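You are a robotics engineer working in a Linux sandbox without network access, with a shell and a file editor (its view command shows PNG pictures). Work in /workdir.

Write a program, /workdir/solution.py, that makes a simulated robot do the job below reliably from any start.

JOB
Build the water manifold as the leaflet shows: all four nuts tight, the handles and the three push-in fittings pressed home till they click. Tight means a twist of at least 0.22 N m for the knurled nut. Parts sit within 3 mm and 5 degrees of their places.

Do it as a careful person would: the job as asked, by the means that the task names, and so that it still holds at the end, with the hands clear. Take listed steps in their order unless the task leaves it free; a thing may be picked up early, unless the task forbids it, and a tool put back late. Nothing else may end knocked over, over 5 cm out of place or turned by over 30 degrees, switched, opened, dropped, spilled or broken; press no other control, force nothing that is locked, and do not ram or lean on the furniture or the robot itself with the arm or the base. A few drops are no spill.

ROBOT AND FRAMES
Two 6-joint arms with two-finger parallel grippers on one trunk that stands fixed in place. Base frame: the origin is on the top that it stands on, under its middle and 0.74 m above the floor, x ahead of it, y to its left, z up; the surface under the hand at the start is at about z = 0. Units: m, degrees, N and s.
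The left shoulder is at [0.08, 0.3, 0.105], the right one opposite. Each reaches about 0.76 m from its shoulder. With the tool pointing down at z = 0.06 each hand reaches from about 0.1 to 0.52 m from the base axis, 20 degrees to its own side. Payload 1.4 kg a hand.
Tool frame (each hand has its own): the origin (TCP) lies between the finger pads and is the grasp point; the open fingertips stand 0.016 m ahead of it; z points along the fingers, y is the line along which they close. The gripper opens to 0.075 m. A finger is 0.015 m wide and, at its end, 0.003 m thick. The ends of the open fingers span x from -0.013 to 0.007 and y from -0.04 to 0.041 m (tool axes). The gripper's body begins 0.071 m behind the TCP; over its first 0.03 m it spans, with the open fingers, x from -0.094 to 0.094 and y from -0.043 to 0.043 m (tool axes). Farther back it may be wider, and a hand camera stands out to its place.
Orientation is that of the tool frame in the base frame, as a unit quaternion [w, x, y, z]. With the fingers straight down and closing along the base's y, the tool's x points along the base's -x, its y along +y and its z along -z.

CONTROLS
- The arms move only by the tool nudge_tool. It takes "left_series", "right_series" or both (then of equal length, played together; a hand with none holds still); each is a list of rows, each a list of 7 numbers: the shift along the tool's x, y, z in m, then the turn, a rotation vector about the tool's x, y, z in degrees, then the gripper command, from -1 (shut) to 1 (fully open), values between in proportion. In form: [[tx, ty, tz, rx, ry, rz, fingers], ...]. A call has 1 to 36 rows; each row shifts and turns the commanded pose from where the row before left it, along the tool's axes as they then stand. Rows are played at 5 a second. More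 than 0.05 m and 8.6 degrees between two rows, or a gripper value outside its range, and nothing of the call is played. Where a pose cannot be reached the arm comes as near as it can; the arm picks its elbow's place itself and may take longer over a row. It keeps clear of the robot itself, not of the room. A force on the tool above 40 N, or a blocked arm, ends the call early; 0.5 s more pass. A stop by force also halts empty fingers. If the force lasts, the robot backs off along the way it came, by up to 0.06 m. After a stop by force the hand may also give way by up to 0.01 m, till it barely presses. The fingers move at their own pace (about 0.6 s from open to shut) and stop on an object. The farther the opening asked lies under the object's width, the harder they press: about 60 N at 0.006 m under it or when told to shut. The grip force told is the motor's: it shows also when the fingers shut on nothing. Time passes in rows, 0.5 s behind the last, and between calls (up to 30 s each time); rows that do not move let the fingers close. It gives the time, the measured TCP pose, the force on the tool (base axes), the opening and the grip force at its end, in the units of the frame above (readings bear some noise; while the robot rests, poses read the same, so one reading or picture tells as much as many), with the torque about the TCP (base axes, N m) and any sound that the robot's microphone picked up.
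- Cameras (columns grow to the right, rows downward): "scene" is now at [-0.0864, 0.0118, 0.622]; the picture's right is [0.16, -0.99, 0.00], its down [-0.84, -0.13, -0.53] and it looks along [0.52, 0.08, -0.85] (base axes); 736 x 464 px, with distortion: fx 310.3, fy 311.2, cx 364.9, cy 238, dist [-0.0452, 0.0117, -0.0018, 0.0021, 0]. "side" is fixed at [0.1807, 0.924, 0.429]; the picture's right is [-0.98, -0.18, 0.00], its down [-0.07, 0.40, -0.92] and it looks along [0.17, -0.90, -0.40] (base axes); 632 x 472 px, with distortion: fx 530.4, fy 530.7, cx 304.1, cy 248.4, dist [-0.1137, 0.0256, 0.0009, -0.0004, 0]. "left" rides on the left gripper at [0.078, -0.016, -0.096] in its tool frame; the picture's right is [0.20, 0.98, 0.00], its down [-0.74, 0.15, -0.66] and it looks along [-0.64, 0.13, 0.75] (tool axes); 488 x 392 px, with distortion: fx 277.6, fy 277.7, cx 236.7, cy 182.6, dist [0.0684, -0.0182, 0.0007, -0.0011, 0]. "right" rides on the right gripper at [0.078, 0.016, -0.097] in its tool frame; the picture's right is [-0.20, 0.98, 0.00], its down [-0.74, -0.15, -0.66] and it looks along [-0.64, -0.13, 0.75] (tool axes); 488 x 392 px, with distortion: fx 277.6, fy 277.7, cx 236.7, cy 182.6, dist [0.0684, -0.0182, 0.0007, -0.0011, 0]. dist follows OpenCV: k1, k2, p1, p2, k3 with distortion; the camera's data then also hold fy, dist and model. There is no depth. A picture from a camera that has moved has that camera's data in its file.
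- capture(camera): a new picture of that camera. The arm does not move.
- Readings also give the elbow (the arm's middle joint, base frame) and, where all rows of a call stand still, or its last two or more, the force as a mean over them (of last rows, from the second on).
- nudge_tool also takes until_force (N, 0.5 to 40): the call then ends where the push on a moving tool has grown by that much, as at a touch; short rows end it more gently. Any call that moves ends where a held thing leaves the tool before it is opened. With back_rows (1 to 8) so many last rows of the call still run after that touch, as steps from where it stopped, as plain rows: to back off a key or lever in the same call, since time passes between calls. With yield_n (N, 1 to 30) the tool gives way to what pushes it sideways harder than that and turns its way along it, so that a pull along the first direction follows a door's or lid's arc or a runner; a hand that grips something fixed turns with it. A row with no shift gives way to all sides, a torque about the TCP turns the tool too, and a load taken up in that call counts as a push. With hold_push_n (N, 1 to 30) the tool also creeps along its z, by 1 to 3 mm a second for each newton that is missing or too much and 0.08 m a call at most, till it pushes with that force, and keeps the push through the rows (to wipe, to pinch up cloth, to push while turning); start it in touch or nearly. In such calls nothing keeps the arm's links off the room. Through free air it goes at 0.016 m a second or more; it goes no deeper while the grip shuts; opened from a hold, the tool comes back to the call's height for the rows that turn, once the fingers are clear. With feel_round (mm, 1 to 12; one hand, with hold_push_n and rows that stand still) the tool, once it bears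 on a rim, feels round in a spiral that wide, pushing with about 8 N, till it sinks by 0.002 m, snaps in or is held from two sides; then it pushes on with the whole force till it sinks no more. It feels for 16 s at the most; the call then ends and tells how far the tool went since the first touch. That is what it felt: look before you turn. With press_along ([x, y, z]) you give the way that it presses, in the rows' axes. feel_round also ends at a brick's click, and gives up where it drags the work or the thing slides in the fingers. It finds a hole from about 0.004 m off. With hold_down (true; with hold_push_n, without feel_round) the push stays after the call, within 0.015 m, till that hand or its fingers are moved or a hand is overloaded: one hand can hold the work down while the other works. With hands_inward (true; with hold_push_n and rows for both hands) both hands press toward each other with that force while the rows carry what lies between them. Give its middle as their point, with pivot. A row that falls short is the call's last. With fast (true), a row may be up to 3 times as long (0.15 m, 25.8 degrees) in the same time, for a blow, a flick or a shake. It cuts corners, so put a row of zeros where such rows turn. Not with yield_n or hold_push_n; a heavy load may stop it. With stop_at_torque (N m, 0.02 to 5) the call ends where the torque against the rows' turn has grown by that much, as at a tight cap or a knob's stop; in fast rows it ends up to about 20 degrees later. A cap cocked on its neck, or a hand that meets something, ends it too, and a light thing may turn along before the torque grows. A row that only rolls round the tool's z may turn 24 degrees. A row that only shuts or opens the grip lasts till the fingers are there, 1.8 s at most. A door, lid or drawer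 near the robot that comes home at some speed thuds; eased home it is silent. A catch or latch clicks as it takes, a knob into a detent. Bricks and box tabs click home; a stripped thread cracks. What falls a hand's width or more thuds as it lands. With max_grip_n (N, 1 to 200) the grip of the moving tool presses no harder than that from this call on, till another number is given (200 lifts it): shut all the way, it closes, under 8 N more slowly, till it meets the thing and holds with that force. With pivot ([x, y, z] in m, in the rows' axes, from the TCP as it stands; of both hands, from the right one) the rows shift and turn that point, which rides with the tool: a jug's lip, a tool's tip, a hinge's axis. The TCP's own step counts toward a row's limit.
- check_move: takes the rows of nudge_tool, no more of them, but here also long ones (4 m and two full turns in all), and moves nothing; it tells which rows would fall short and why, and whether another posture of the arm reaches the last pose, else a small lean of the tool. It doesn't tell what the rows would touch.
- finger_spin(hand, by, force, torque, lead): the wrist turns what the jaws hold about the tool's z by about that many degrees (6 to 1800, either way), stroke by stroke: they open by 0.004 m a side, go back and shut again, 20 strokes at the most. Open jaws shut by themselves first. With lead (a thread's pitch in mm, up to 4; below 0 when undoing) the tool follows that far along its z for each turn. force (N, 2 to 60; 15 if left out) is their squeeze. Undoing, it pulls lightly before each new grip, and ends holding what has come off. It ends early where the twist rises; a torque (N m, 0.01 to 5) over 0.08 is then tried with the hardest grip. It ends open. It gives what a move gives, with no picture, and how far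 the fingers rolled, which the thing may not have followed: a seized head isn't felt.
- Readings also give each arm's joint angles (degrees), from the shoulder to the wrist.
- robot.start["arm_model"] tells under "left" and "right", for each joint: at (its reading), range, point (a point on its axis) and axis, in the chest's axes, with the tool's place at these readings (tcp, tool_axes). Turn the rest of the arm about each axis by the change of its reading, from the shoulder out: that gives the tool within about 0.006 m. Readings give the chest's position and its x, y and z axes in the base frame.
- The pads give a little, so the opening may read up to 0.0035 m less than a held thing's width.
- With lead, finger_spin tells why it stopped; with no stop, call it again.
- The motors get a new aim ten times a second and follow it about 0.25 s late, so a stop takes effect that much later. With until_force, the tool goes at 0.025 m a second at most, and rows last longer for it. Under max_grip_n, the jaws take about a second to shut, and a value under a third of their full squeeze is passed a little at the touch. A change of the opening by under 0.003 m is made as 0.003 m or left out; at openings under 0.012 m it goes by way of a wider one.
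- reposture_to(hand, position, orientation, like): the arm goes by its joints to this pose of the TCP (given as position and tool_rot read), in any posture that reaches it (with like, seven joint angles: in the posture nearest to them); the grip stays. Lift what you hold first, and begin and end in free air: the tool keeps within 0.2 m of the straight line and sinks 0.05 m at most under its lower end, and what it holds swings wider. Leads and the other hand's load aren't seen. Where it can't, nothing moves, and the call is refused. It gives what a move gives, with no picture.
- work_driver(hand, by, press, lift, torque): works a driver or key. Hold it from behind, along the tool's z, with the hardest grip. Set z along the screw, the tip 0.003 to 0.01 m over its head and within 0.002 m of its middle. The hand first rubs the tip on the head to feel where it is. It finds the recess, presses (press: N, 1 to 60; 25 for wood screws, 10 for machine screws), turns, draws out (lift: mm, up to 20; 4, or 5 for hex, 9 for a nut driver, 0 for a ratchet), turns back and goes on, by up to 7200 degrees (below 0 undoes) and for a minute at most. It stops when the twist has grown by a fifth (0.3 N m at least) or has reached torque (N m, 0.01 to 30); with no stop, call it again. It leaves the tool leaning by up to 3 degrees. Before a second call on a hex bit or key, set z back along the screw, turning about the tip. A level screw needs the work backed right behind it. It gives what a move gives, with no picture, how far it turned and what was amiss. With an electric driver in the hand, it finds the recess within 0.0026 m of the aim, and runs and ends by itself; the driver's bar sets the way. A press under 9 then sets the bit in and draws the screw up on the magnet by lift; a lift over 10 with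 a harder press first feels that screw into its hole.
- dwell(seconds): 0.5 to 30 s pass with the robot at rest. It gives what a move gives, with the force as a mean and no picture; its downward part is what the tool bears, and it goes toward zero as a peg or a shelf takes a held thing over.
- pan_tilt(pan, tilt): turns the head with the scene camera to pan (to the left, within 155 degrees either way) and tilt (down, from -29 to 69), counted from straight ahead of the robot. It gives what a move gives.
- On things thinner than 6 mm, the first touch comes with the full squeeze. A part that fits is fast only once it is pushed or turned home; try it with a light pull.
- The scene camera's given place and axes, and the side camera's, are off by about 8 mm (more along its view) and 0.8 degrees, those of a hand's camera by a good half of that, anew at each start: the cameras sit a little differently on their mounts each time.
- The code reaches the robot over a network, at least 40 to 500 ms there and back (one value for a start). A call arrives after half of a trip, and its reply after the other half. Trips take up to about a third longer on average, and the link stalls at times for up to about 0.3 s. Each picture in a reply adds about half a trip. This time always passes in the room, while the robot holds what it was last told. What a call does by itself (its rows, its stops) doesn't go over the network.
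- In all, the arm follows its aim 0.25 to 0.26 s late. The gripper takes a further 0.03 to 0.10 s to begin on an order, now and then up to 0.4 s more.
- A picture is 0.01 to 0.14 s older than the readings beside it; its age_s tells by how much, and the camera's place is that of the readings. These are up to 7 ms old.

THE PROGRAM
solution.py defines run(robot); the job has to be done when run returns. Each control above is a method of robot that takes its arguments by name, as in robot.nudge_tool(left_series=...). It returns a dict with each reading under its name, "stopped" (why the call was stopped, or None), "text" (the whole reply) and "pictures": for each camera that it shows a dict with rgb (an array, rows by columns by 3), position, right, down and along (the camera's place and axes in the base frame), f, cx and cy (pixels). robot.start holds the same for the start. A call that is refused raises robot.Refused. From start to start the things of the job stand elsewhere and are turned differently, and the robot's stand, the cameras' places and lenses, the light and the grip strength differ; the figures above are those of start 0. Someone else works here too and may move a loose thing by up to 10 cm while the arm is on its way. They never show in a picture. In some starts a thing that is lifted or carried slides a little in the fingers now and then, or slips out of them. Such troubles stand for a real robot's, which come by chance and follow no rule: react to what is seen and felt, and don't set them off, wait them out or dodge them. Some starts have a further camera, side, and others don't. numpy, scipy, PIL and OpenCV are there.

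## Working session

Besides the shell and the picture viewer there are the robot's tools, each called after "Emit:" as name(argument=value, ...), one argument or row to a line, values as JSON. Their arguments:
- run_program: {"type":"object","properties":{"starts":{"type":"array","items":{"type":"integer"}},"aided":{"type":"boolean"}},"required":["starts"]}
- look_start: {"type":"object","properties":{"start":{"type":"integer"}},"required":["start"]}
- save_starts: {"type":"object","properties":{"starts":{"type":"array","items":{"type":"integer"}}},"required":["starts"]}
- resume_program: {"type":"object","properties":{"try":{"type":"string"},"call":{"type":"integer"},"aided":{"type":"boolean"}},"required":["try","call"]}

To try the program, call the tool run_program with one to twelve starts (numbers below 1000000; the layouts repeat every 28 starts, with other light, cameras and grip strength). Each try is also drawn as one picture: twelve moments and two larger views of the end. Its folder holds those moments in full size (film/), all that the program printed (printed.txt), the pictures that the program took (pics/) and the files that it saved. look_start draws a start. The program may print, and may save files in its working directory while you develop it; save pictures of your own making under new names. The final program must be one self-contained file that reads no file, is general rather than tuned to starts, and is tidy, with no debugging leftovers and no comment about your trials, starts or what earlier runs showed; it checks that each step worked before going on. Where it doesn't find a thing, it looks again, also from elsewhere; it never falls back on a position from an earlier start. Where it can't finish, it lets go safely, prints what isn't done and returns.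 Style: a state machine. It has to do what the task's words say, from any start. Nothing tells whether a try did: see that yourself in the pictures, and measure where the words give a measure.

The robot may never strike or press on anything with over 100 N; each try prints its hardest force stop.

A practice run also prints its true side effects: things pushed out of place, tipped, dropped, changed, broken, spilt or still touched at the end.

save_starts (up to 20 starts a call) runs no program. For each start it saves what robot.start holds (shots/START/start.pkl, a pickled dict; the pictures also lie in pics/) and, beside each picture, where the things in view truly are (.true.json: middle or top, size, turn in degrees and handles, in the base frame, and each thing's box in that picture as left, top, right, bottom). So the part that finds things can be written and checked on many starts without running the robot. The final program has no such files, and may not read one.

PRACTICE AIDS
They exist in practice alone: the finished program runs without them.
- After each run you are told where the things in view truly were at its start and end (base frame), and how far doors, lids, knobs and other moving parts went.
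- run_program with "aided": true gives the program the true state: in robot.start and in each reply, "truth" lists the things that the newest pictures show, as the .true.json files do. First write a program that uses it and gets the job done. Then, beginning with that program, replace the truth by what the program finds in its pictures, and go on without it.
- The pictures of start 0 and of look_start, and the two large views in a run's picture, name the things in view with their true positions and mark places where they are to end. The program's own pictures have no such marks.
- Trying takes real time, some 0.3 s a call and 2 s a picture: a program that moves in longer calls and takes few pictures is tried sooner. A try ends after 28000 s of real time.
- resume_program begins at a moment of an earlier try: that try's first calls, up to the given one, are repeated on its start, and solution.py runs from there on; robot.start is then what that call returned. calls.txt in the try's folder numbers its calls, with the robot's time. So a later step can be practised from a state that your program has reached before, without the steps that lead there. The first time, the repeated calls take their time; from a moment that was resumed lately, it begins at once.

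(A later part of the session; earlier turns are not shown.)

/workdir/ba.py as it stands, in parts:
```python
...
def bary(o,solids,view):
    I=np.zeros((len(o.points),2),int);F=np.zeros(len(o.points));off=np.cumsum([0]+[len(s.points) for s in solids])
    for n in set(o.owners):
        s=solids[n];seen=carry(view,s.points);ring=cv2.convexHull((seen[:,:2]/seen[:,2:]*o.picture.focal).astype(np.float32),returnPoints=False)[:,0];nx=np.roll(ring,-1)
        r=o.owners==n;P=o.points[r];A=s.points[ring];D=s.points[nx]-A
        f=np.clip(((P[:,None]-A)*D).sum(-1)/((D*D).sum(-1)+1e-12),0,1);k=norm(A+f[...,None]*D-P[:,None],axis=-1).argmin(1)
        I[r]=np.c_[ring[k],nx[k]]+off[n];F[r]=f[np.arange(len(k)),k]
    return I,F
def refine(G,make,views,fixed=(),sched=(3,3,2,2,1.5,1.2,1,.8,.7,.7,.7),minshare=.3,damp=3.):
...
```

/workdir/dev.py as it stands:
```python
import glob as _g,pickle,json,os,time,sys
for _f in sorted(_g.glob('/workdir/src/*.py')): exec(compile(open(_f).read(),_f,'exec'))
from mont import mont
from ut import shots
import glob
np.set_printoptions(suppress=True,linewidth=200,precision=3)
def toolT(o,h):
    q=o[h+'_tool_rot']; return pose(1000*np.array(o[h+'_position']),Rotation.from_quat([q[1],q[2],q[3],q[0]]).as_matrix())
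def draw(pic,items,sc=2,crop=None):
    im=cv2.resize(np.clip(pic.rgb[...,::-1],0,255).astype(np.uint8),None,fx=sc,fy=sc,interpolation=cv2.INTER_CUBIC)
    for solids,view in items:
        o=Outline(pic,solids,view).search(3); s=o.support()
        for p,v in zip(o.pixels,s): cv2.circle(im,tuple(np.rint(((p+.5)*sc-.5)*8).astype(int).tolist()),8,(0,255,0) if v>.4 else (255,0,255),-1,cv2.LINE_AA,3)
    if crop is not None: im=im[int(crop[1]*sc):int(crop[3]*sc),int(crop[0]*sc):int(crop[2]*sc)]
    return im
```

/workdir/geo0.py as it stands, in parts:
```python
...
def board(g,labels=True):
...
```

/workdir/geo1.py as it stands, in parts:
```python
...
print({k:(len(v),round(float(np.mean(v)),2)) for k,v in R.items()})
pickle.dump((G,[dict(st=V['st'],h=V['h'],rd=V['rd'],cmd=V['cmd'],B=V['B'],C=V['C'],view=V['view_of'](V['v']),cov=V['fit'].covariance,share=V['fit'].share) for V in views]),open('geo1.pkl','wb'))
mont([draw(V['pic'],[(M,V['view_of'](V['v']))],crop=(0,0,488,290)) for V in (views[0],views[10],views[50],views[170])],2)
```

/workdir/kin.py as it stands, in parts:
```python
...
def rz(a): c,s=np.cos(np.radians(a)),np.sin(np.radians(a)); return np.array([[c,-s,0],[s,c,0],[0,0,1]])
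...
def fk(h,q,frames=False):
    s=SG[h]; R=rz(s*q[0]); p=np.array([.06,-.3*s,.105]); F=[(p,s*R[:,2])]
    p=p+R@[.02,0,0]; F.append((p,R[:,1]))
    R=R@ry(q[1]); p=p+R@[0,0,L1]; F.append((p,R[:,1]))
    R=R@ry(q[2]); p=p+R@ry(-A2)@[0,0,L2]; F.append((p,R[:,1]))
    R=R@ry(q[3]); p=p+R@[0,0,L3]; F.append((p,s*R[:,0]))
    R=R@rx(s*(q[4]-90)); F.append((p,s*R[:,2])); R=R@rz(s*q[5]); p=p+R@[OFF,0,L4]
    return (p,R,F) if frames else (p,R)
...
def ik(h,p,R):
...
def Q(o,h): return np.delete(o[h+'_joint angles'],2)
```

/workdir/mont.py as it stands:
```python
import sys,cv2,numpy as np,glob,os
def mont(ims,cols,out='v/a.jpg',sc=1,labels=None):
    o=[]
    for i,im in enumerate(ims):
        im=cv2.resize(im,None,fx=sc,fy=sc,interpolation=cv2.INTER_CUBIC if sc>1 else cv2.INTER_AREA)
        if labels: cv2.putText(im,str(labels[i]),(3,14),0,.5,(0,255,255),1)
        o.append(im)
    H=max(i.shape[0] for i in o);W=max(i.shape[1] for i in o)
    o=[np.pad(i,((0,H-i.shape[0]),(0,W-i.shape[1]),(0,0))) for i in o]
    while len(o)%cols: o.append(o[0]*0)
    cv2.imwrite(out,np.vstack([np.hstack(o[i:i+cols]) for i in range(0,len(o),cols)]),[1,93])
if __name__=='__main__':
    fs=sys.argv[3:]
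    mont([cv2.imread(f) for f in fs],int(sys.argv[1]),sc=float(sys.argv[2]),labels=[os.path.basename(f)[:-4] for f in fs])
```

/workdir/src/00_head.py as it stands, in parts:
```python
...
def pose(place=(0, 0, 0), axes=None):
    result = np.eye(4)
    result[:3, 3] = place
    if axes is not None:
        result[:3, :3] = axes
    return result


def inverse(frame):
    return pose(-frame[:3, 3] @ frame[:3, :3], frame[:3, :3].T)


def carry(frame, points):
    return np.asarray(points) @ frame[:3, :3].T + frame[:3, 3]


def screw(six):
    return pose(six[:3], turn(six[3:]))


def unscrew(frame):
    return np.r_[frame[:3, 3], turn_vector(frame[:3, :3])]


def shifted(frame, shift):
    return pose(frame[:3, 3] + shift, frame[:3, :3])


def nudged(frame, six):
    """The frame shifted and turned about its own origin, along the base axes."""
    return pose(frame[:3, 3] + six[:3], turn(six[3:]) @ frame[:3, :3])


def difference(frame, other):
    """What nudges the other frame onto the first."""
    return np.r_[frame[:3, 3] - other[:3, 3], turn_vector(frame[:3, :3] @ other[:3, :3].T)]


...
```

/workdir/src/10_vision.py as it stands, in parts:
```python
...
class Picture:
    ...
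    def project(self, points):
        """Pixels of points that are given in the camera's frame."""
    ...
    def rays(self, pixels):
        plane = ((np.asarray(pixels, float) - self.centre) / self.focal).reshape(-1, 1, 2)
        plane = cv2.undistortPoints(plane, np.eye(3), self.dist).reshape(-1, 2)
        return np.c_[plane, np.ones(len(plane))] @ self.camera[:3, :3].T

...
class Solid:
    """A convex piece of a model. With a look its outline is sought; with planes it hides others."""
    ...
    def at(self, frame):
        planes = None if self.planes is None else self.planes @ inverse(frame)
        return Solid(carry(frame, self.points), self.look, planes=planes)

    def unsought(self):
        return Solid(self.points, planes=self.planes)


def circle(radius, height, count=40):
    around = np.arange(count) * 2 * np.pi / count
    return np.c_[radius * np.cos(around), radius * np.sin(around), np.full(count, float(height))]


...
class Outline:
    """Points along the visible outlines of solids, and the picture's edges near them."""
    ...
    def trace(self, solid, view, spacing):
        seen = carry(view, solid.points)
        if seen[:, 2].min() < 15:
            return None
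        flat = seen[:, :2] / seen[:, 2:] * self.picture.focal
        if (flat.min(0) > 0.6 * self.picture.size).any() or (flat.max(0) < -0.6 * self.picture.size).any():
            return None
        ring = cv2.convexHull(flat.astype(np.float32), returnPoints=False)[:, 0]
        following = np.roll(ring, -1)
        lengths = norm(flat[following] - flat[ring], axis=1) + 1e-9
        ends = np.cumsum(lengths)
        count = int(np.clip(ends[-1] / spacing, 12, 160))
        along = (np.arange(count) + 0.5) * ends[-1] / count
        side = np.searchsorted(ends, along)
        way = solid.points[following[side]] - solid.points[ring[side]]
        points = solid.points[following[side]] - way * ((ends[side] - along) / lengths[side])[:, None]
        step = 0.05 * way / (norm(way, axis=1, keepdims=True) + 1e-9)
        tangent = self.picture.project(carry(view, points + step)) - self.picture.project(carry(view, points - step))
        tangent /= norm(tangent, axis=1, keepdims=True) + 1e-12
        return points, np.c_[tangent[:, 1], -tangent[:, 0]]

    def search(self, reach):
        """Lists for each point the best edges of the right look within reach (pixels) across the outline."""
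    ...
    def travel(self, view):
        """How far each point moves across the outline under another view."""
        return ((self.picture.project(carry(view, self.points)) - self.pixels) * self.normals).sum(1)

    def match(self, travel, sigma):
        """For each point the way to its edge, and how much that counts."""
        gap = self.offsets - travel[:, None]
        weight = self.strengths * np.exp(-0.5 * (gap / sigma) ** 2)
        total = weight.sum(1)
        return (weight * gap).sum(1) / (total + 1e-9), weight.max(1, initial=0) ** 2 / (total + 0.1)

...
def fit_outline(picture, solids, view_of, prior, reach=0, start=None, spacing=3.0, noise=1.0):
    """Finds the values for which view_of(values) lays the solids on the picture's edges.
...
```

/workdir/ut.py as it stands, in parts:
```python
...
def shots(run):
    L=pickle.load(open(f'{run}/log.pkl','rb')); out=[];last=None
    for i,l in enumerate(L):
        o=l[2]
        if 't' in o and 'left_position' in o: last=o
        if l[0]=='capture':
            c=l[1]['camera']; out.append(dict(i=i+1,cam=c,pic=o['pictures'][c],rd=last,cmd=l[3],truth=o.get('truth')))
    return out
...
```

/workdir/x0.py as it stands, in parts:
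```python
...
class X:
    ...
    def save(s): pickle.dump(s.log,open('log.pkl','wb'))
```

View /workdir/v/a.jpg

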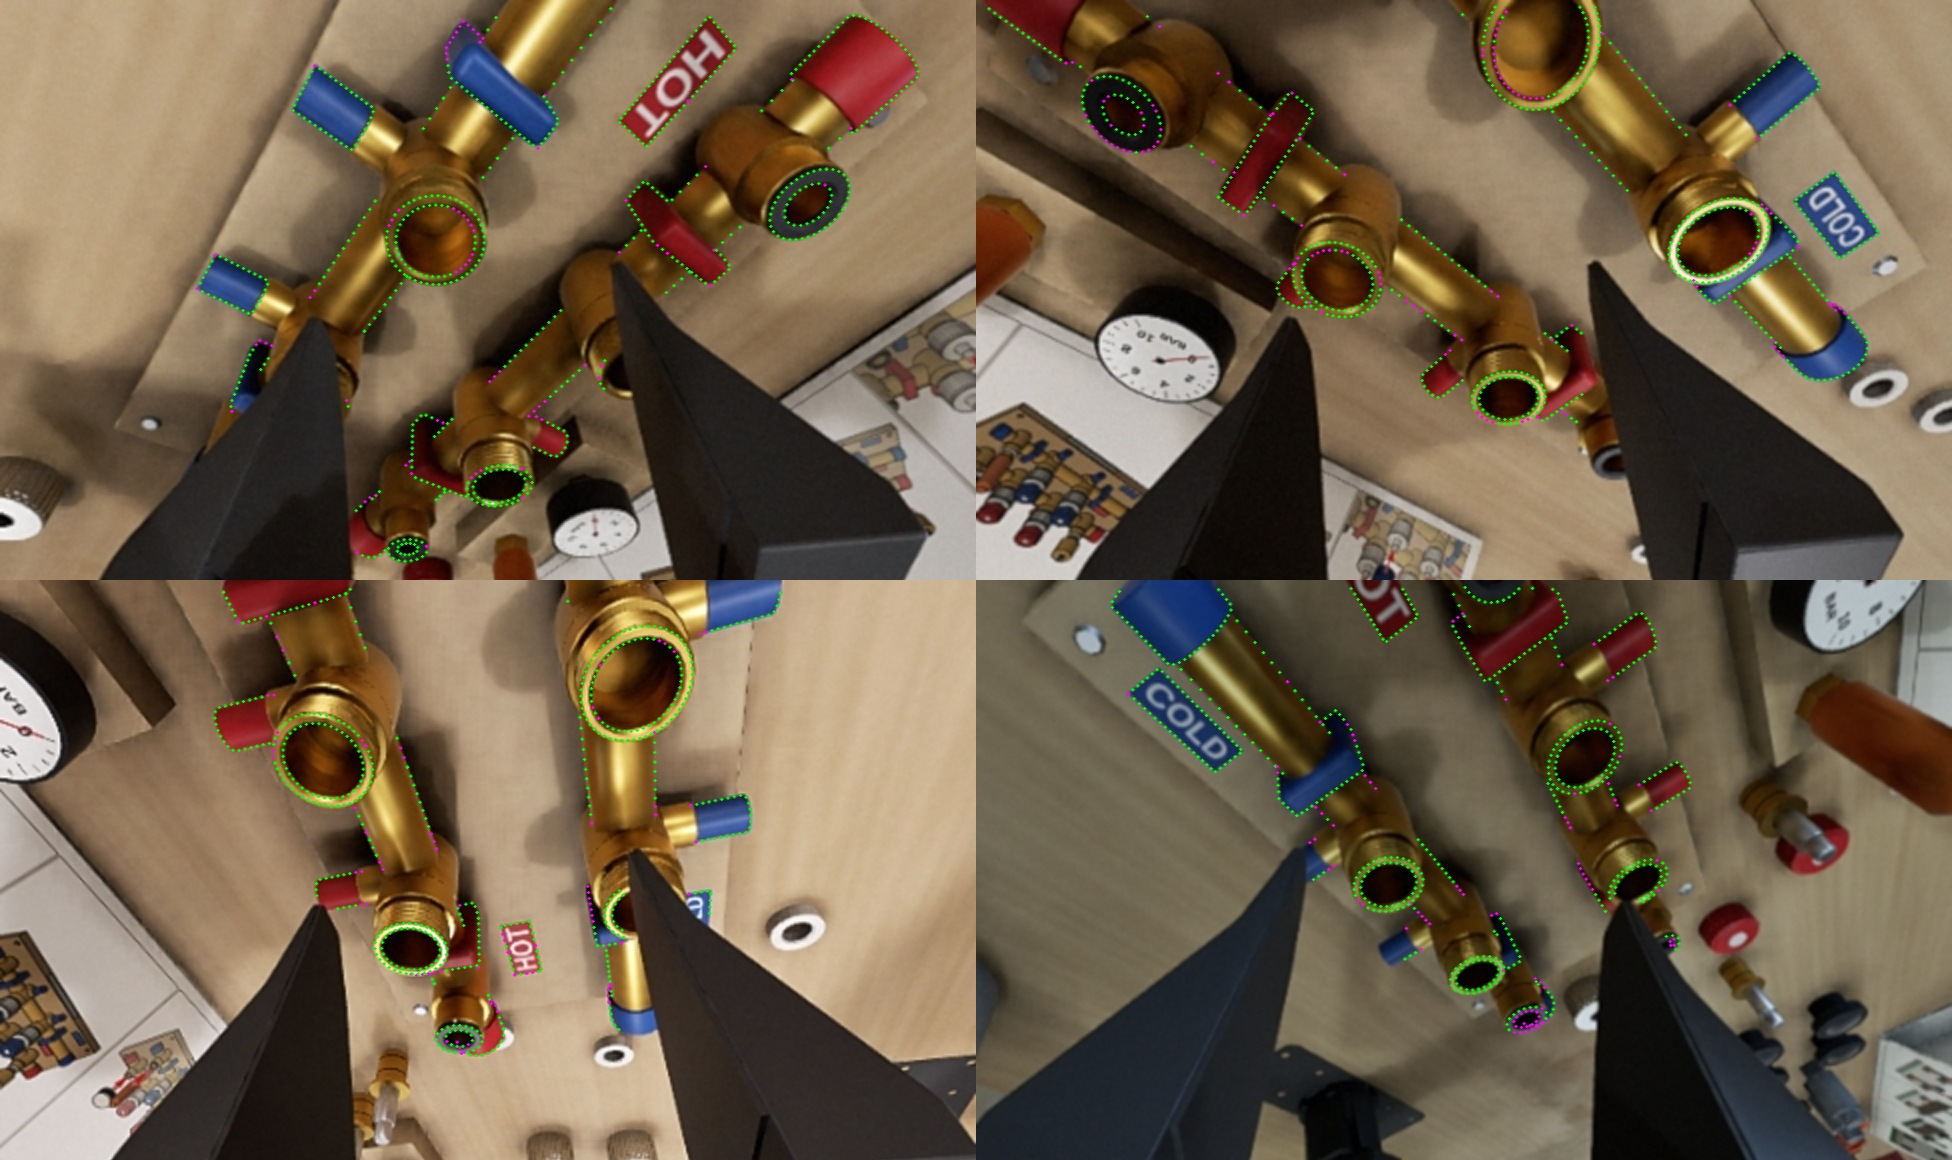

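```bash
cd /workdir
export OMP_NUM_THREADS=1 OPENBLAS_NUM_THREADS=1
cat > arm0.py <<'E'
from dev import *
import kin
from scipy.optimize import least_squares
G,V=pickle.load(open('geo1.pkl','rb'))
def FK(h,q): p,R=kin.fk(h,q); return pose(p*1e3,R)
def qof(T,h): return kin.ik(h,T[:3,3]/1e3,T[:3,:3])
def grav(h,q):
    p,R,F=kin.fk(h,q,True)
    ms=[(1,1.3,(F[1][0]+F[2][0])/2),(2,.9,(F[2][0]+F[3][0])/2),(3,.45,(F[3][0]+F[4][0])/2),(4,.35,F[4][0]+R[:,2]*.03),(5,.5,F[4][0]+R[:,2]*.07+R[:,0]*.01)]
    return np.array([sum(np.cross(c-F[j][0],[0,0,-9.81*m])@F[j][1] for l,m,c in ms if l>=j) for j in range(6)])
for v in V:
    h=v['h'];v['q']=kin.Q(v['rd'],h);v['qc']=kin.ik(h,*v['cmd'][h]);v['g']=grav(h,v['q'])
import itertools
ims=[]
for st in(0,1,4,9):
    W=[v for v in V if v['st']==st]
    def res(x,out=False):
        B=pose([310+x[0],-100+x[1],x[2]],rz(x[3]));r=[];dq=[]
        for v in W:
            y=x[4:][(v['h']=='left')*12:][:12]
            T=B@inverse(v['view'])@inverse(v['C']@screw(y[6:12]))
            r.append(difference(T,FK(v['h'],v['q']+y[:6]))); 
            if out: dq.append(qof(T,v['h'])-v['q'])
        if out: return np.array(r),np.array(dq)
        return np.r_[(np.array(r)/[1,1,1,.3,.3,.3]).ravel(),x[4:]/np.tile([2]*6+[3]*3+[.3]*3,2)]
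    s=least_squares(res,np.zeros(28),max_nfev=8);r,dq=res(s.x,True);print(st,s.x[:4],'\n R',s.x[4:16],'\n L',s.x[16:],'\n rms',r.std(0),'dq sd',dq[:31].std(0))
    im=np.full((360,1800,3),255,np.uint8)
    for j in range(6):
        for row,xs in enumerate((np.array([v['g'][j] if j else v['q'][0] for v in W]),np.array([(v['q']-v['qc'])[j] for v in W]))):
            cv2.rectangle(im,(j*300,row*180),(j*300+299,row*180+179),(0,0,0));m=np.abs(xs).max()+1e-6
            cv2.line(im,(j*300+150,row*180),(j*300+150,row*180+179),(200,200,200));cv2.putText(im,'%.2f'%m,(j*300+250,row*180+170),0,.45,(0,0,0))
            for v,x_,d in zip(W,xs,dq[:,j]):
                mu=np.mean([e for e,w in zip(dq[:,j],W) if w['h']==v['h']])
                cv2.circle(im,(int(j*300+150+140*x_/m),int(row*180+90-(d-mu)*80)),3,(0,0,255) if v['h']=='right' else (255,0,0),-1)
    ims.append(im)
cv2.imwrite('v/a.png',np.vstack(ims[:3]))
E
python3 arm0.py
```

```text
0 [-4.865 -1.334  5.432 -0.327] 
 R [ 0.176 -0.541  1.354 -0.274  0.776 -0.259  1.85   1.606 -6.913  0.097  0.148  0.066] 
 L [ 1.751  0.515  0.221  0.686  3.72  -0.474 -0.435  2.77  -7.849  0.516 -0.055 -0.015] 
 rms [0.796 0.841 0.842 0.268 0.133 0.176] dq sd [0.187 0.249 0.285 0.2   0.225 0.155]
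1 [11.773  6.205 12.562  1.035] 
 R [ 0.506 -0.047 -0.849 -2.343 -1.204  1.292 -0.075 -1.146 -2.557 -0.437  0.013  0.045] 
 L [-1.433  0.25  -0.794  0.255 -0.374 -0.026 -5.421  1.82   4.724 -0.335 -0.295 -0.119] 
 rms [0.6   0.615 0.953 0.262 0.131 0.148] dq sd [0.144 0.193 0.239 0.205 0.219 0.191]
4 [-0.051  4.917  9.525  1.053] 
 R [ 1.155 -0.139 -0.17  -0.735  0.737  2.378 -1.633  1.385 -0.984  0.35   0.036  0.148] 
 L [ 0.523  0.15   0.219  1.32   3.276  0.243 -0.221 -0.409 -2.131  0.714  0.135  0.117] 
 rms [0.605 0.658 0.691 0.218 0.136 0.166] dq sd [0.158 0.183 0.175 0.158 0.219 0.137]
9 [ 2.614  2.656 14.151 -0.554] 
 R [-1.211  0.6   -1.188  1.202 -1.828  3.991 -0.726  1.258 -3.659 -0.18  -0.589 -0.373] 
 L [-1.416 -0.139  0.783  0.216 -1.24   3.242 -5.245  2.443 -2.408 -0.047  0.275  0.292] 
 rms [0.81  0.837 0.889 0.178 0.159 0.171] dq sd [0.202 0.23  0.354 0.298 0.172 0.193]
```

View /workdir/v/a.png

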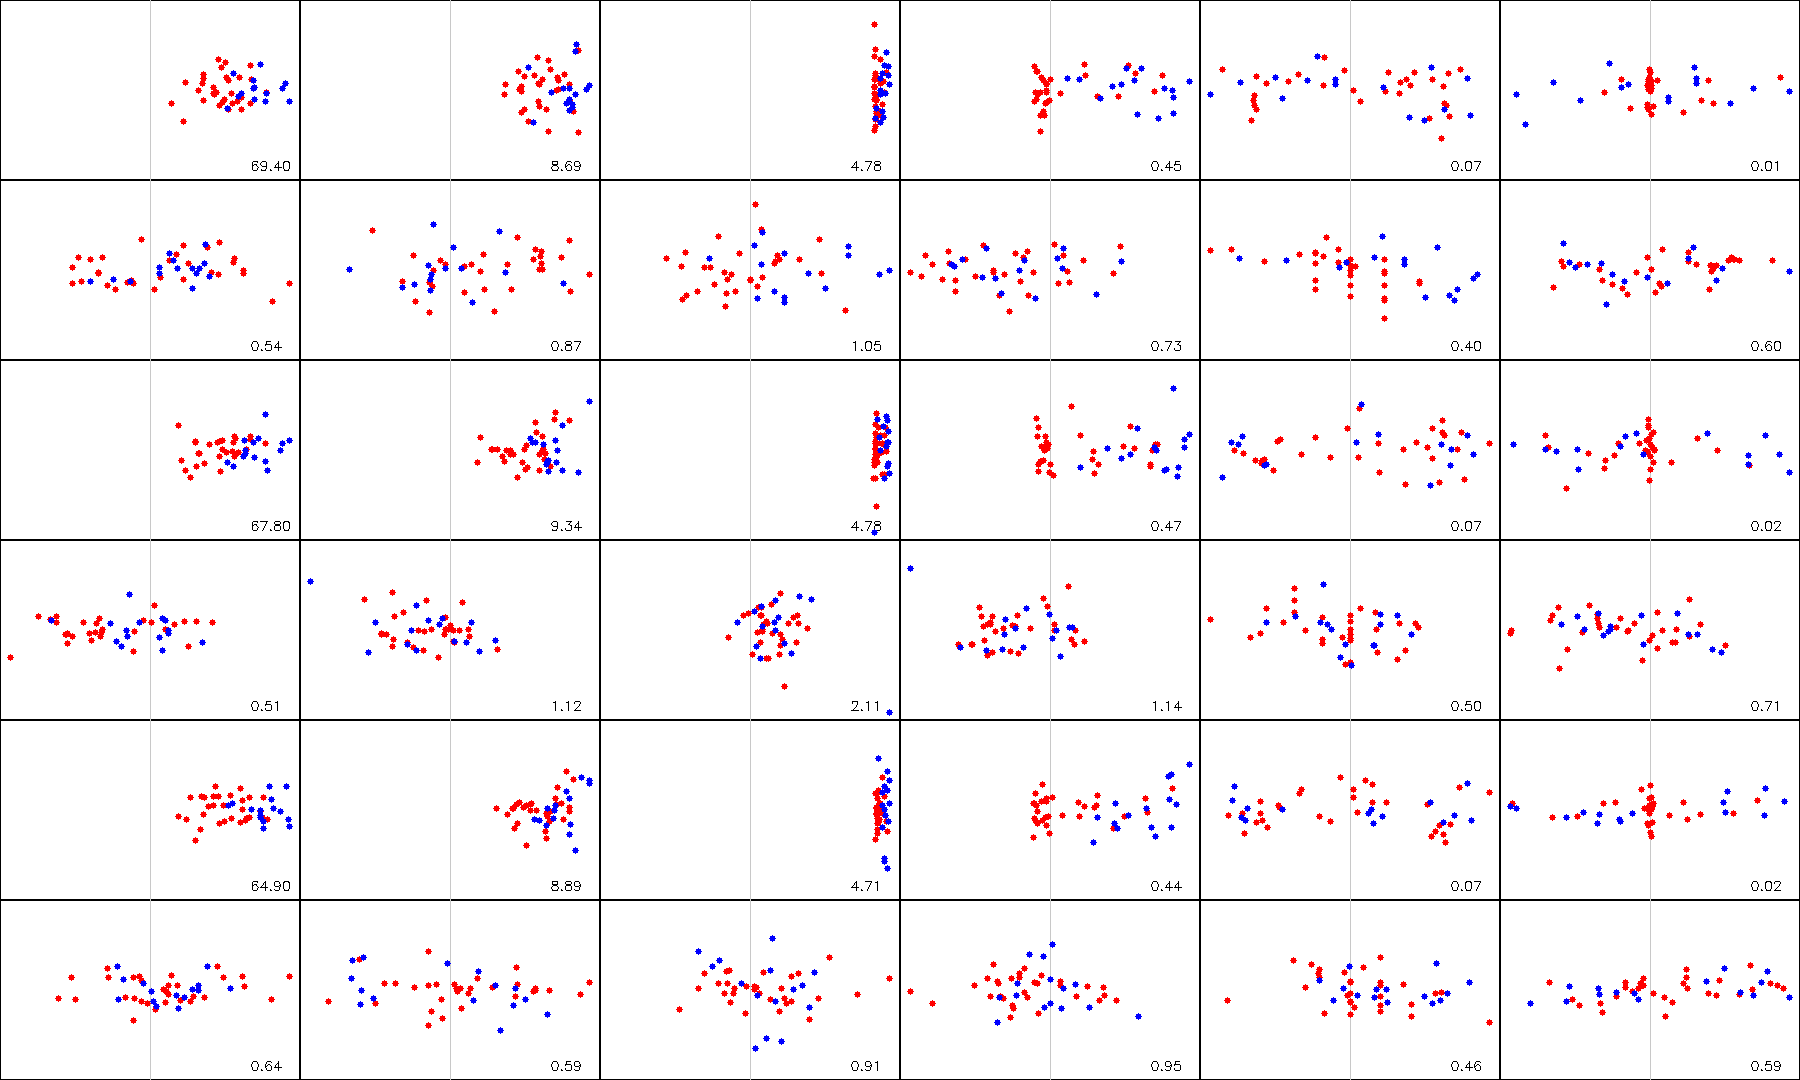

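```bash
cd /workdir; python3 - <<'E'
from dev import *
S=shots('runs/006_start1');ims=[]
for h in('right','left'):
    L=[s for s in S if s['cam']==h]
    m=np.mean([s['pic']['rgb'] for s in L if s['rd'][h+'_opening']>.07],0)
    pic=Picture(L[0]['pic']);C=inverse(toolT(L[0]['rd'],h))@pic.given
    im=cv2.resize((255*(m/170).clip(0,1)**.7).astype(np.uint8)[...,::-1],None,fx=2,fy=2,interpolation=cv2.INTER_CUBIC)
    for y in(-37.5,0,37.5):
        for z in(16,0,-20,-40):
            p=pic.project(carry(inverse(C),[0,y,z]));cv2.circle(im,(int(p[0]*2+.5),int(p[1]*2+.5)),3,(0,0,255),-1)
    ims.append(im[200:]);print([s['rd'][h+'_opening'] for s in L[-5:]],unscrew(C))
L=[s for s in S if s['cam']=='right']
for a in(-5,-3): ims.append(np.hstack([(255*(s['pic']['rgb'][...,::-1]/255)**.6).astype(np.uint8) for s in L[a:a+2]]))
cv2.imwrite('v/a.jpg',np.vstack([np.hstack(ims[:2]),np.hstack(ims[2:])]))
E
```

```text
[0.053, 0.0379, 0.023, 0.0, 0.0749] [ 77.744  15.856 -97.043 -29.561 -36.32   96.91 ]
[0.053, 0.0379, 0.023, 0.0, 0.0746] [ 77.524 -16.658 -96.549 -34.355 -27.946  74.538]
```

View /workdir/v/a.jpg

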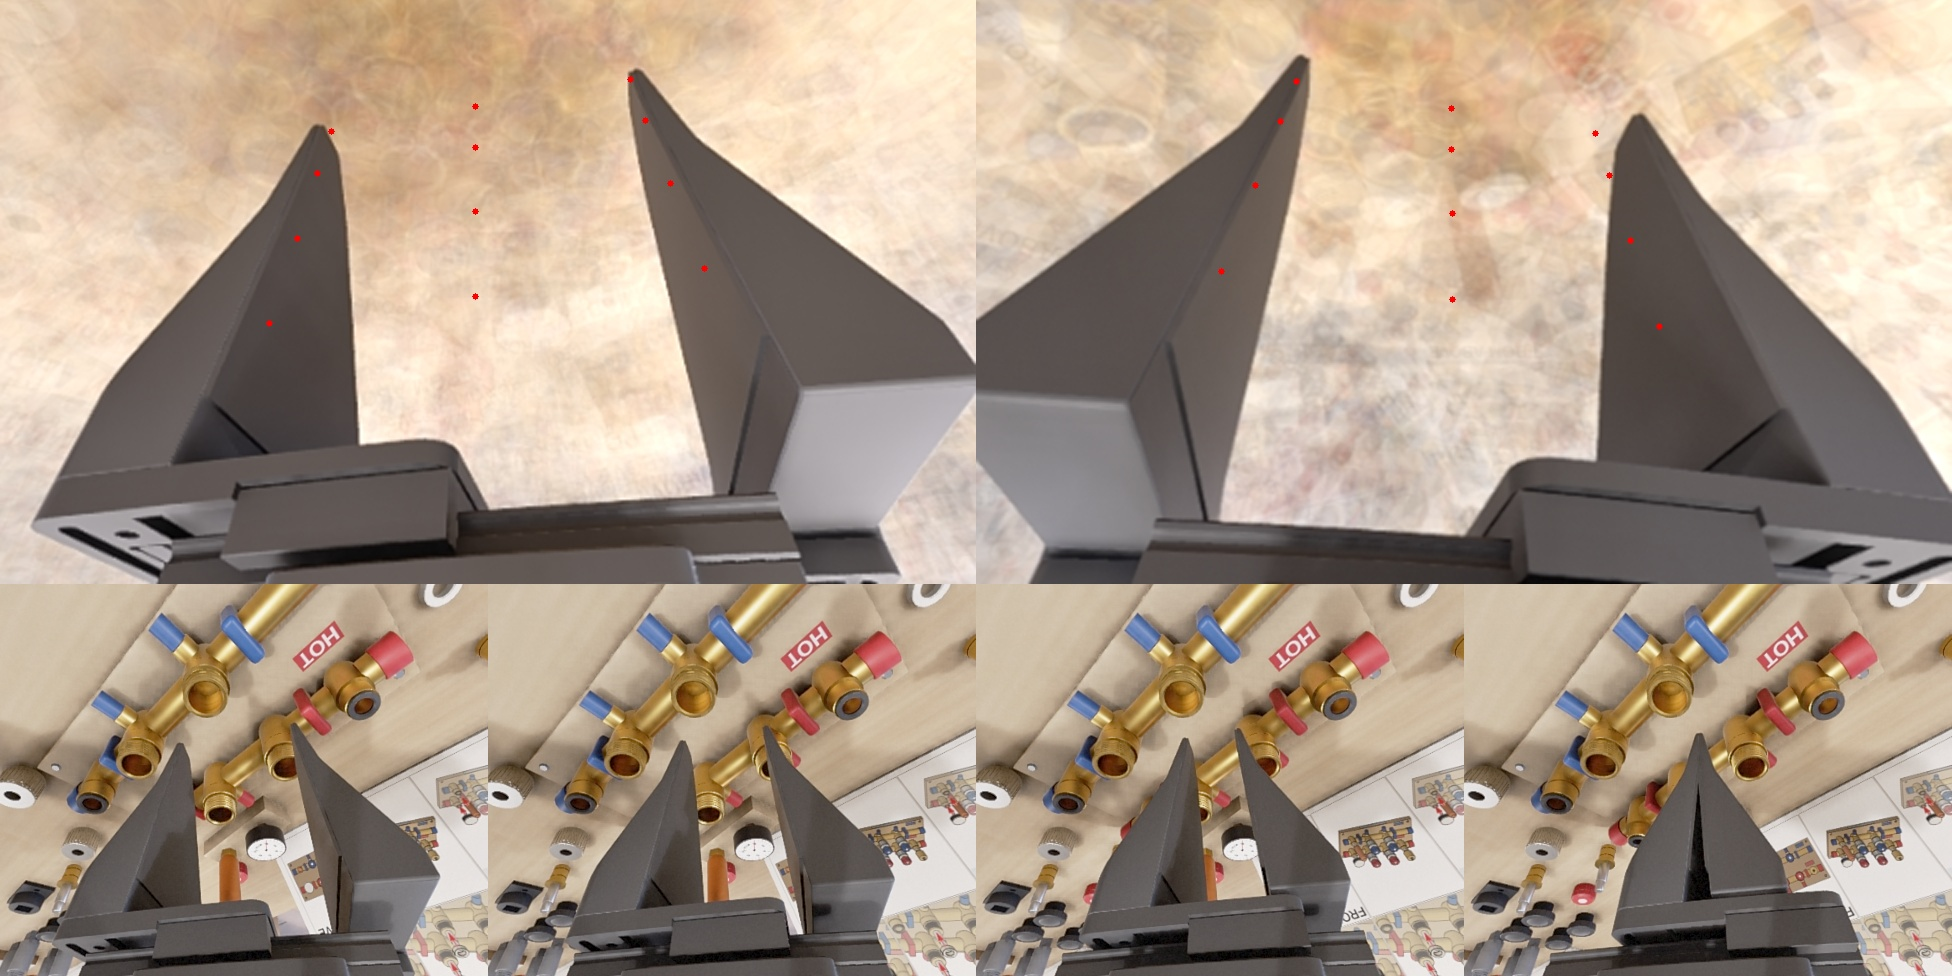

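```bash
cd /workdir; python3 - <<'E'
s=open('src/10_vision.py').read()
s=s.replace('''        return Solid(carry(frame, self.points), self.look, planes=planes)

    def unsought(self):
        return Solid(self.points, planes=self.planes)
''','''        return type(self)(carry(frame, self.points), self.look, planes=planes)

    def unsought(self):
        return Solid(self.points, planes=self.planes)

    @staticmethod
    def sides(flat):
        ring = cv2.convexHull(flat.astype(np.float32), returnPoints=False)[:, 0]
        return ring, np.roll(ring, -1)


class Ridge(Solid):
    """An open line of edges, listed clockwise round what it bounds as the camera sees it."""

    @staticmethod
    def sides(flat):
        return np.arange(len(flat) - 1), np.arange(1, len(flat))
''')
s=s.replace('''        ring = cv2.convexHull(flat.astype(np.float32), returnPoints=False)[:, 0]
        following = np.roll(ring, -1)
        lengths''','''        ring, following = solid.sides(flat)
        lengths''')
open('src/10_vision.py','w').write(s)
s=open('ba.py').read()
s=s.replace("ring=cv2.convexHull((seen[:,:2]/seen[:,2:]*o.picture.focal).astype(np.float32),returnPoints=False)[:,0];nx=np.roll(ring,-1)","ring,nx=s.sides(seen[:,:2]/seen[:,2:]*o.picture.focal)")
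open('ba.py','w').write(s)
s=open('dev.py').read()
open('dev.py','w').write("import os\nos.environ['OMP_NUM_THREADS']=os.environ['OPENBLAS_NUM_THREADS']='1'\n"+s)
E
cat > fing0.py <<'E'
from ba import *
S=shots('runs/006_start1');s=[s for s in S if s['cam']=='right'][0];pic=Picture(s['pic']);pic.camera=C=inverse(toolT(s['rd'],'right'))@pic.given
pic.camera=C=shifted(C,[0,.7,0])
px=lambda L:(np.array(L,float)+[0,200]-.5)/2
def onplane(L,n,d):
    r=pic.rays(px(L));e=C[:3,3];return e+r*((d-e@n)/(r@n))[:,None]
Y=np.array([0,1.,0]);fr=onplane([(632,72),(802,392)],Y,37.5);n=np.cross(fr[1]-fr[0],Y);print(fr)
Fm=np.r_[onplane([(62,468),(108,385),(262,207),(313,127)],n,n@fr[0]),onplane([(324,125),(339,157),(358,425)],Y,-37.5)]+[0,37.5,0]
Fp=np.r_[onplane([(708,475),(630,110),(629,72)],Y,37.5),onplane([(640,68),(698,141),(945,320)],n,n@fr[0])]-[0,37.5,0]
Fp[0]=Fm[-1]*[1,0,1];Fp[1]=Fm[-2]*[1,0,1]
X=np.r_[Fm,Fp];print(X.round(1).tolist())
def fingers(X,h,op):
    a,b=X[:7]-[0,op/2,0],X[7:]+[0,op/2,0]
    return [Ridge(p if h=='right' else (p*[1,-1,1])[::-1],'dark') for p in(a,b)]
cams=[]
for st in(0,1,4,9):
    S=shots(f'runs/006_start{st}')
    for h in('left','right'):
        L=[s for s in S if s['cam']==h][-6:];cams.append(dict(st=st,h=h,pics=[(Picture(s['pic']),1e3*s['rd'][h+'_opening']) for s in L],C=inverse(toolT(L[0]['rd'],h))@Picture(L[0]['pic']).given))
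for st in range(28):
    if st in(22,0,1,4,9):continue
    d=pickle.load(open(f'shots/{st}/start.pkl','rb'))
    for h in('left','right'): p=Picture(d['pictures'][h]);cams.append(dict(st=st,h=h,pics=[(p,1e3*d[h+'_opening'])],C=inverse(toolT(d,h))@p.given))
for h in('left','right'):
    A=np.array([unscrew(c['C']) for c in cams if c['h']==h]);print(h,A.mean(0),A.std(0))
prior=np.diag([3,3,3,.35,.35,.35])**2;Bp=np.linalg.inv(prior)
for it,sg in enumerate((4,4,3,3,2,2,1.5,1,1,.7,.7,.7,.7,.7,.7)):
    H=np.eye(X.size)*.3;b=np.zeros(X.size)
    for c in cams:
        vo=lambda v:inverse(nudged(c['C'],v))
        if it in(0,6): c['v']=fit_outline(c['pics'][0][0],fingers(X,c['h'],75),vo,prior,reach=21).values
        v=c['v'];JP=[];JG=[];GA=[];W=[]
        for p,op in c['pics']:
            M=fingers(X,c['h'],op);P0=np.concatenate([m.points for m in M]);dP=np.array([np.concatenate([m.points for m in fingers(X+.01*u.reshape(-1,3),c['h'],op)])-P0 for u in np.eye(X.size)])
            T=vo(v);o=Outline(p,M,T).search(max(3,int(2.5*sg)));I,F=bary(o,M,T)
            JP.append(np.stack([o.travel(vo(v+.01*u)) for u in np.eye(6)],1)/.01)
            d=dP[:,I[:,0]]*(1-F)[:,None]+dP[:,I[:,1]]*F[:,None]
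            JG.append((((p.project(carry(T,o.points+d))-o.pixels)*o.normals).sum(-1)/.01).T);g,w=o.match(np.zeros(len(F)),sg);GA.append(g);W.append(w)
        Jp,Jg,gap,w=map(np.concatenate,(JP,JG,GA,W));A=np.linalg.inv(Jp.T@(Jp*w[:,None])+Bp);Cc=Jg.T@(Jp*w[:,None]);r=Jp.T@(w*gap)-Bp@v
        H+=Jg.T@(Jg*w[:,None])-Cc@A@Cc.T;b+=Jg.T@(w*gap)-Cc@A@r;c['back']=A,Cc,r;c['q']=(w.mean(),np.sqrt((w*gap**2).sum()/w.sum()))
    x=np.linalg.solve(H,b);X=X+x.reshape(-1,3)
    for c in cams: A,Cc,r=c['back'];c['v']=c['v']+A@(r-Cc.T@x)
print(X.round(1).tolist(),np.abs(x).max())
for c in cams[:8]:print(c['st'],c['h'],c['v'],np.array(c['q']),np.sqrt(np.diag(c['back'][0])))
for h in('left','right'):A=np.array([c['v'] for c in cams if c['h']==h]);print(A.mean(0),A.std(0))
print(np.sort([c['q'][0] for c in cams])[:8])
pickle.dump({(c['st'],c['h']):nudged(c['C'],c['v']) for c in cams},open('mounts.pkl','wb'));np.save('fingers.npy',X)
E
python3 fing0.py
```

```text
[[  6.063  37.5    10.031]
 [ 17.749  37.5   -68.984]]
[[17.8, -7.7, -69.1], [16.1, -9.2, -58.1], [10.6, -1.6, -20.8], [6.0, -0.4, 10.3], [2.7, -0.0, 15.3], [-7.8, 0.0, 15.0], [-47.5, 0.0, -36.8], [-47.5, 0.0, -36.8], [-7.8, 0.0, 15.0], [3.9, 0.0, 13.4], [5.9, 2.0, 11.3], [10.7, 4.6, -21.4], [16.7, 16.9, -62.1]]
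left [ 78.081 -16.28  -97.001 -34.343 -27.949  74.726] [0.548 0.693 0.185 0.065 0.077 0.058]
right [ 78.237  16.306 -96.99  -29.467 -36.245  96.845] [0.523 0.804 0.238 0.084 0.086 0.061]
[[4.6, -25.2, -72.2], [5.9, -23.7, -49.3], [6.5, -7.6, -12.7], [7.3, -2.2, 13.0], [5.2, -0.5, 15.0], [-6.2, 0.0, 13.0], [-49.6, -2.5, -35.1], [-49.4, 1.8, -35.3], [-11.4, -0.6, 7.4], [4.4, -0.3, 16.5], [6.2, 2.2, 14.8], [6.1, 7.2, -12.4], [8.8, 25.0, -60.4]] 0.2984321711043867
0 left [ 4.71  -0.802 -8.474  0.027  0.215  0.143] [0.598 0.284] [0.094 0.15  0.183 0.04  0.072 0.062]
0 right [ 3.021  1.111 -7.15  -0.187  0.19   0.159] [0.595 0.294] [0.09  0.154 0.171 0.039 0.07  0.063]
1 left [-3.883 -2.246  4.576  0.17  -0.634  0.377] [0.576 0.274] [0.066 0.114 0.136 0.033 0.057 0.052]
1 right [ 2.596 -1.52  -0.105 -0.192 -0.4   -0.101] [0.58  0.275] [0.082 0.146 0.162 0.037 0.07  0.061]
4 left [ 2.917 -0.183  0.361  0.048  0.699  0.24 ] [0.639 0.28 ] [0.072 0.125 0.15  0.033 0.063 0.054]
4 right [-0.203 -3.348 -1.043 -0.44   0.281 -0.133] [0.65  0.265] [0.071 0.129 0.144 0.034 0.061 0.055]
9 left [-0.652 -1.091  2.064 -0.419  0.219  0.666] [0.618 0.264] [0.07  0.119 0.149 0.034 0.063 0.053]
9 right [ 1.249 -2.253 -0.318  0.6   -0.045  0.233] [0.576 0.276] [0.074 0.134 0.154 0.035 0.063 0.058]
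[-0.986  0.505  0.874 -0.113 -0.001  0.032] [3.03  2.624 4.416 0.225 0.302 0.242]
[ 1.091  0.57  -0.937 -0.068  0.002 -0.058] [3.012 2.412 2.782 0.311 0.253 0.199]
[0.385 0.475 0.576 0.576 0.58  0.595 0.596 0.598]
```

```bash
cd /workdir
cat > arm1.py <<'E'
exec(open('arm0.py').read().split('import itertools')[0])
MT=pickle.load(open('mounts.pkl','rb'))
A=np.array([unscrew(v['C']) for v in V if v['st']==1 and v['h']=='right']);print(A.std(0))
def cols(v):
    h=v['h'];p,R,F=kin.fk(h,v['q'],True);p=p*1e3;F=[(a*1e3,b) for a,b in F];d=np.pi/180
    rot=lambda at,ax:np.r_[np.cross(ax,p-at)*d,ax]
    J=[rot(*f) for f in F];q=v['q'];q0=np.array([35,25,75,80,90,0]);c={}
    for k in range(3): e=np.eye(3)[k];c['bt%d'%k]=np.r_[e,0,0,0];c['tt%d'%k]=np.r_[R[:,k],0,0,0];c['tr%d'%k]=rot(p,R[:,k]);c['wr%d'%k]=rot(p,e)
    for k in range(2): c['br%d'%k]=rot(F[0][0],np.eye(3)[k])
    for j in range(6):
        c['off%d'%j]=J[j];c['gain%d'%j]=J[j]*(q[j]-q0[j])/100;c['hy%d'%j]=J[j]*(q-v['qc'])[j]
        for m in(1,2,4): c['s%d_%d'%(m,j)]=J[j]*np.sin(m*q[j]*d);c['c%d_%d'%(m,j)]=J[j]*np.cos(m*q[j]*d)
    for j in(1,2,3,4): c['grav%d'%j]=J[j]*v['g'][j]
    for j in(0,1,2,3):
        e=F[j+1][0]-F[j][0];e/=norm(e);c['len%d'%j]=np.r_[e,0,0,0];c['tw%d'%j]=rot(F[j][0],e);c['bend%d'%j]=rot(F[j+1][0],np.cross(e,F[1][1]))
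    c['lat']=np.r_[F[1][1],0,0,0]
    return c
names=list(cols(V[0]));n=len(names);sts=[0,1,4,9];N=8*n+13;Hs=np.zeros((N,N));bs=np.zeros(N);rows=[]
for v in V:
    B=pose([310,-100,0]);T=B@inverse(v['view'])@inverse(MT[v['st'],v['h']]);r=difference(T,toolT(v['rd'],v['h']))
    J=np.zeros((6,N));k=sts.index(v['st']);a=2*k+(v['h']=='left');J[:,a*n:(a+1)*n]=np.array(list(cols(v).values())).T
    J[0,8*n+3*k]=J[1,8*n+3*k+1]=J[2,-1]=-1;J[:,8*n+3*k+2]=-np.r_[np.cross(UP,T[:3,3]-B[:3,3])*np.pi/180,UP];rows.append((J,r))
sd=np.array([.3,.3,.3,.08,.08,.08])
for J,r in rows: Hs+=J.T@(J/sd[:,None]**2);bs+=J.T@(r/sd**2)
var=np.ones(n)
for it in range(150):
    S=np.linalg.inv(Hs+np.diag(1/np.r_[np.tile(var,8),np.tile([25,25,1],4),100]));x=S@bs
    g=(1-np.diag(S)[:8*n].reshape(8,n)/var).sum(0);var=np.maximum((x[:8*n].reshape(8,n)**2).sum(0)/np.maximum(g,1e-9),1e-8)
print('rms',np.std([r-J@x for J,r in rows],0),'board',x[8*n:],np.sqrt(np.diag(S))[-4:])
for i,k in enumerate(names):
    if g[i]>2.5:print(k,'%.2f g%.1f'%(var[i]**.5,g[i]),x[:8*n].reshape(8,n)[:,i].round(2))
E
python3 arm1.py
```

```text
[0.576 0.737 0.213 0.087 0.097 0.117]
rms [0.463 0.425 0.291 0.114 0.118 0.105] board [-3.382  1.054 -0.045  7.774  2.735  0.616 -0.206  3.769  0.738 -0.427 -0.436 -0.163  7.402] [2.104 2.901 0.367 0.691]
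tt0 0.59 g7.5 [-0.51 -0.85 -0.1  -0.36 -0.48 -0.2  -0.19 -1.06]
tr0 0.16 g7.8 [ 0.11  0.06  0.2  -0.    0.19 -0.06  0.3  -0.12]
wr0 0.18 g5.6 [-0.2  -0.03 -0.16 -0.1  -0.18 -0.04 -0.27 -0.1 ]
bt1 4.41 g5.0 [ 1.62 -2.44 -2.71  0.58 -0.27 -2.67 -5.87  6.21]
tt1 0.45 g6.9 [ 0.29 -0.54  0.09 -0.71  0.45 -0.29  0.16 -0.43]
tr1 0.08 g6.1 [-0.1   0.16  0.02  0.01 -0.01  0.04 -0.06 -0.04]
wr1 0.29 g6.2 [-0.32 -0.22 -0.33 -0.06 -0.36 -0.19 -0.32  0.07]
bt2 1.53 g4.3 [-1.83  0.78 -0.31  0.39 -1.78  0.89  1.33  0.37]
wr2 0.24 g4.1 [ 0.11 -0.09  0.19  0.16 -0.08 -0.11  0.32  0.18]
br0 0.25 g6.0 [ 0.09  0.04 -0.16 -0.38  0.12 -0.25 -0.2  -0.29]
br1 1.04 g7.8 [-0.79 -1.06 -1.26 -1.12 -0.88 -0.69 -0.41 -1.59]
off0 2.75 g5.4 [ 0.43  0.75 -1.48  1.82  2.46 -0.84  5.26 -0.26]
gain0 5.35 g6.7 [ 1.72  5.17 -3.74  9.47  0.96 -2.98  6.69 -1.93]
hy0 0.44 g7.7 [ 0.34  0.73  0.34  0.81  0.12 -0.1   0.18  0.07]
s2_0 4.73 g6.5 [-0.97 -0.75  2.65 -5.68 -2.32  2.34 -9.64 -0.28]
s4_0 0.80 g6.7 [ 0.39  0.7  -0.57  1.24  0.32 -0.44  1.22 -0.1 ]
c4_0 1.41 g6.8 [-0.15 -0.65  0.56 -2.31 -0.62  0.82 -2.53 -0.06]
off1 0.98 g7.7 [0.39 0.73 0.76 1.33 0.7  0.35 0.67 1.83]
hy1 0.06 g5.7 [ 0.08 -0.   -0.02  0.02  0.07  0.07 -0.01  0.05]
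off2 0.52 g6.3 [ 0.49  0.71  0.06 -0.06 -0.32  0.93 -0.04  0.11]
s2_2 0.05 g3.6 [0.04 0.05 0.04 0.01 0.05 0.03 0.01 0.01]
c4_2 0.04 g4.6 [ 0.02 -0.01  0.03 -0.03  0.02 -0.04 -0.06 -0.03]
off3 1.06 g6.2 [ 0.31  0.44 -2.25 -0.77 -0.69  0.79  0.02 -0.09]
s1_3 0.56 g3.3 [ 0.04  0.24 -0.9   0.31 -0.06  0.2   0.1   0.1 ]
s4_3 0.18 g6.0 [-0.24  0.1  -0.11  0.14 -0.27  0.01 -0.11  0.09]
off4 1.40 g3.1 [-0.15  1.17 -0.72 -0.35 -0.46  1.2  -1.16 -1.  ]
hy4 0.28 g6.6 [-0.21 -0.23  0.01  0.46 -0.08 -0.26 -0.04  0.37]
off5 2.52 g7.8 [-0.36 -0.82  1.4   0.79  2.13  0.44  4.2   4.9 ]
gain5 0.05 g3.1 [-0.    0.   -0.07 -0.03 -0.01 -0.02 -0.03 -0.01]
hy5 0.26 g7.2 [ 0.3   0.2  -0.    0.26  0.36  0.39  0.01  0.05]
c1_5 0.09 g5.4 [ 0.01  0.08 -0.11 -0.04 -0.06  0.04  0.14 -0.03]
s2_5 0.06 g5.5 [-0.01  0.02 -0.05 -0.06  0.11  0.03 -0.01 -0.  ]
s4_5 0.02 g2.7 [-0.    0.   -0.01  0.01 -0.    0.02 -0.03  0.01]
c4_5 0.05 g5.8 [ 0.05  0.05 -0.05  0.04  0.02 -0.01 -0.04  0.04]
grav3 0.45 g6.9 [ 0.07  0.51 -0.02  0.5   0.11  0.48  0.55  0.56]
grav4 1.76 g6.2 [ 0.71 -1.53  2.44 -0.28  2.33  0.66  2.06  0.49]
tw0 0.41 g6.7 [-0.17 -0.5   0.38  0.23 -0.13 -0.18  0.21  0.74]
tw1 0.24 g6.3 [ 0.07  0.18 -0.03  0.47 -0.19 -0.2   0.13  0.04]
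bend1 0.24 g6.5 [ 0.31 -0.13 -0.01 -0.05  0.05 -0.01  0.43  0.28]
bend2 0.25 g5.5 [ 0.32  0.3  -0.28 -0.17 -0.04 -0.13  0.1  -0.09]
bend3 1.40 g3.1 [ 0.15  1.17  0.72 -0.35  0.46  1.2   1.16 -1.  ]
lat 1.53 g4.6 [-0.63  1.05 -0.16  0.79 -1.89  0.99  2.01 -0.08]
```

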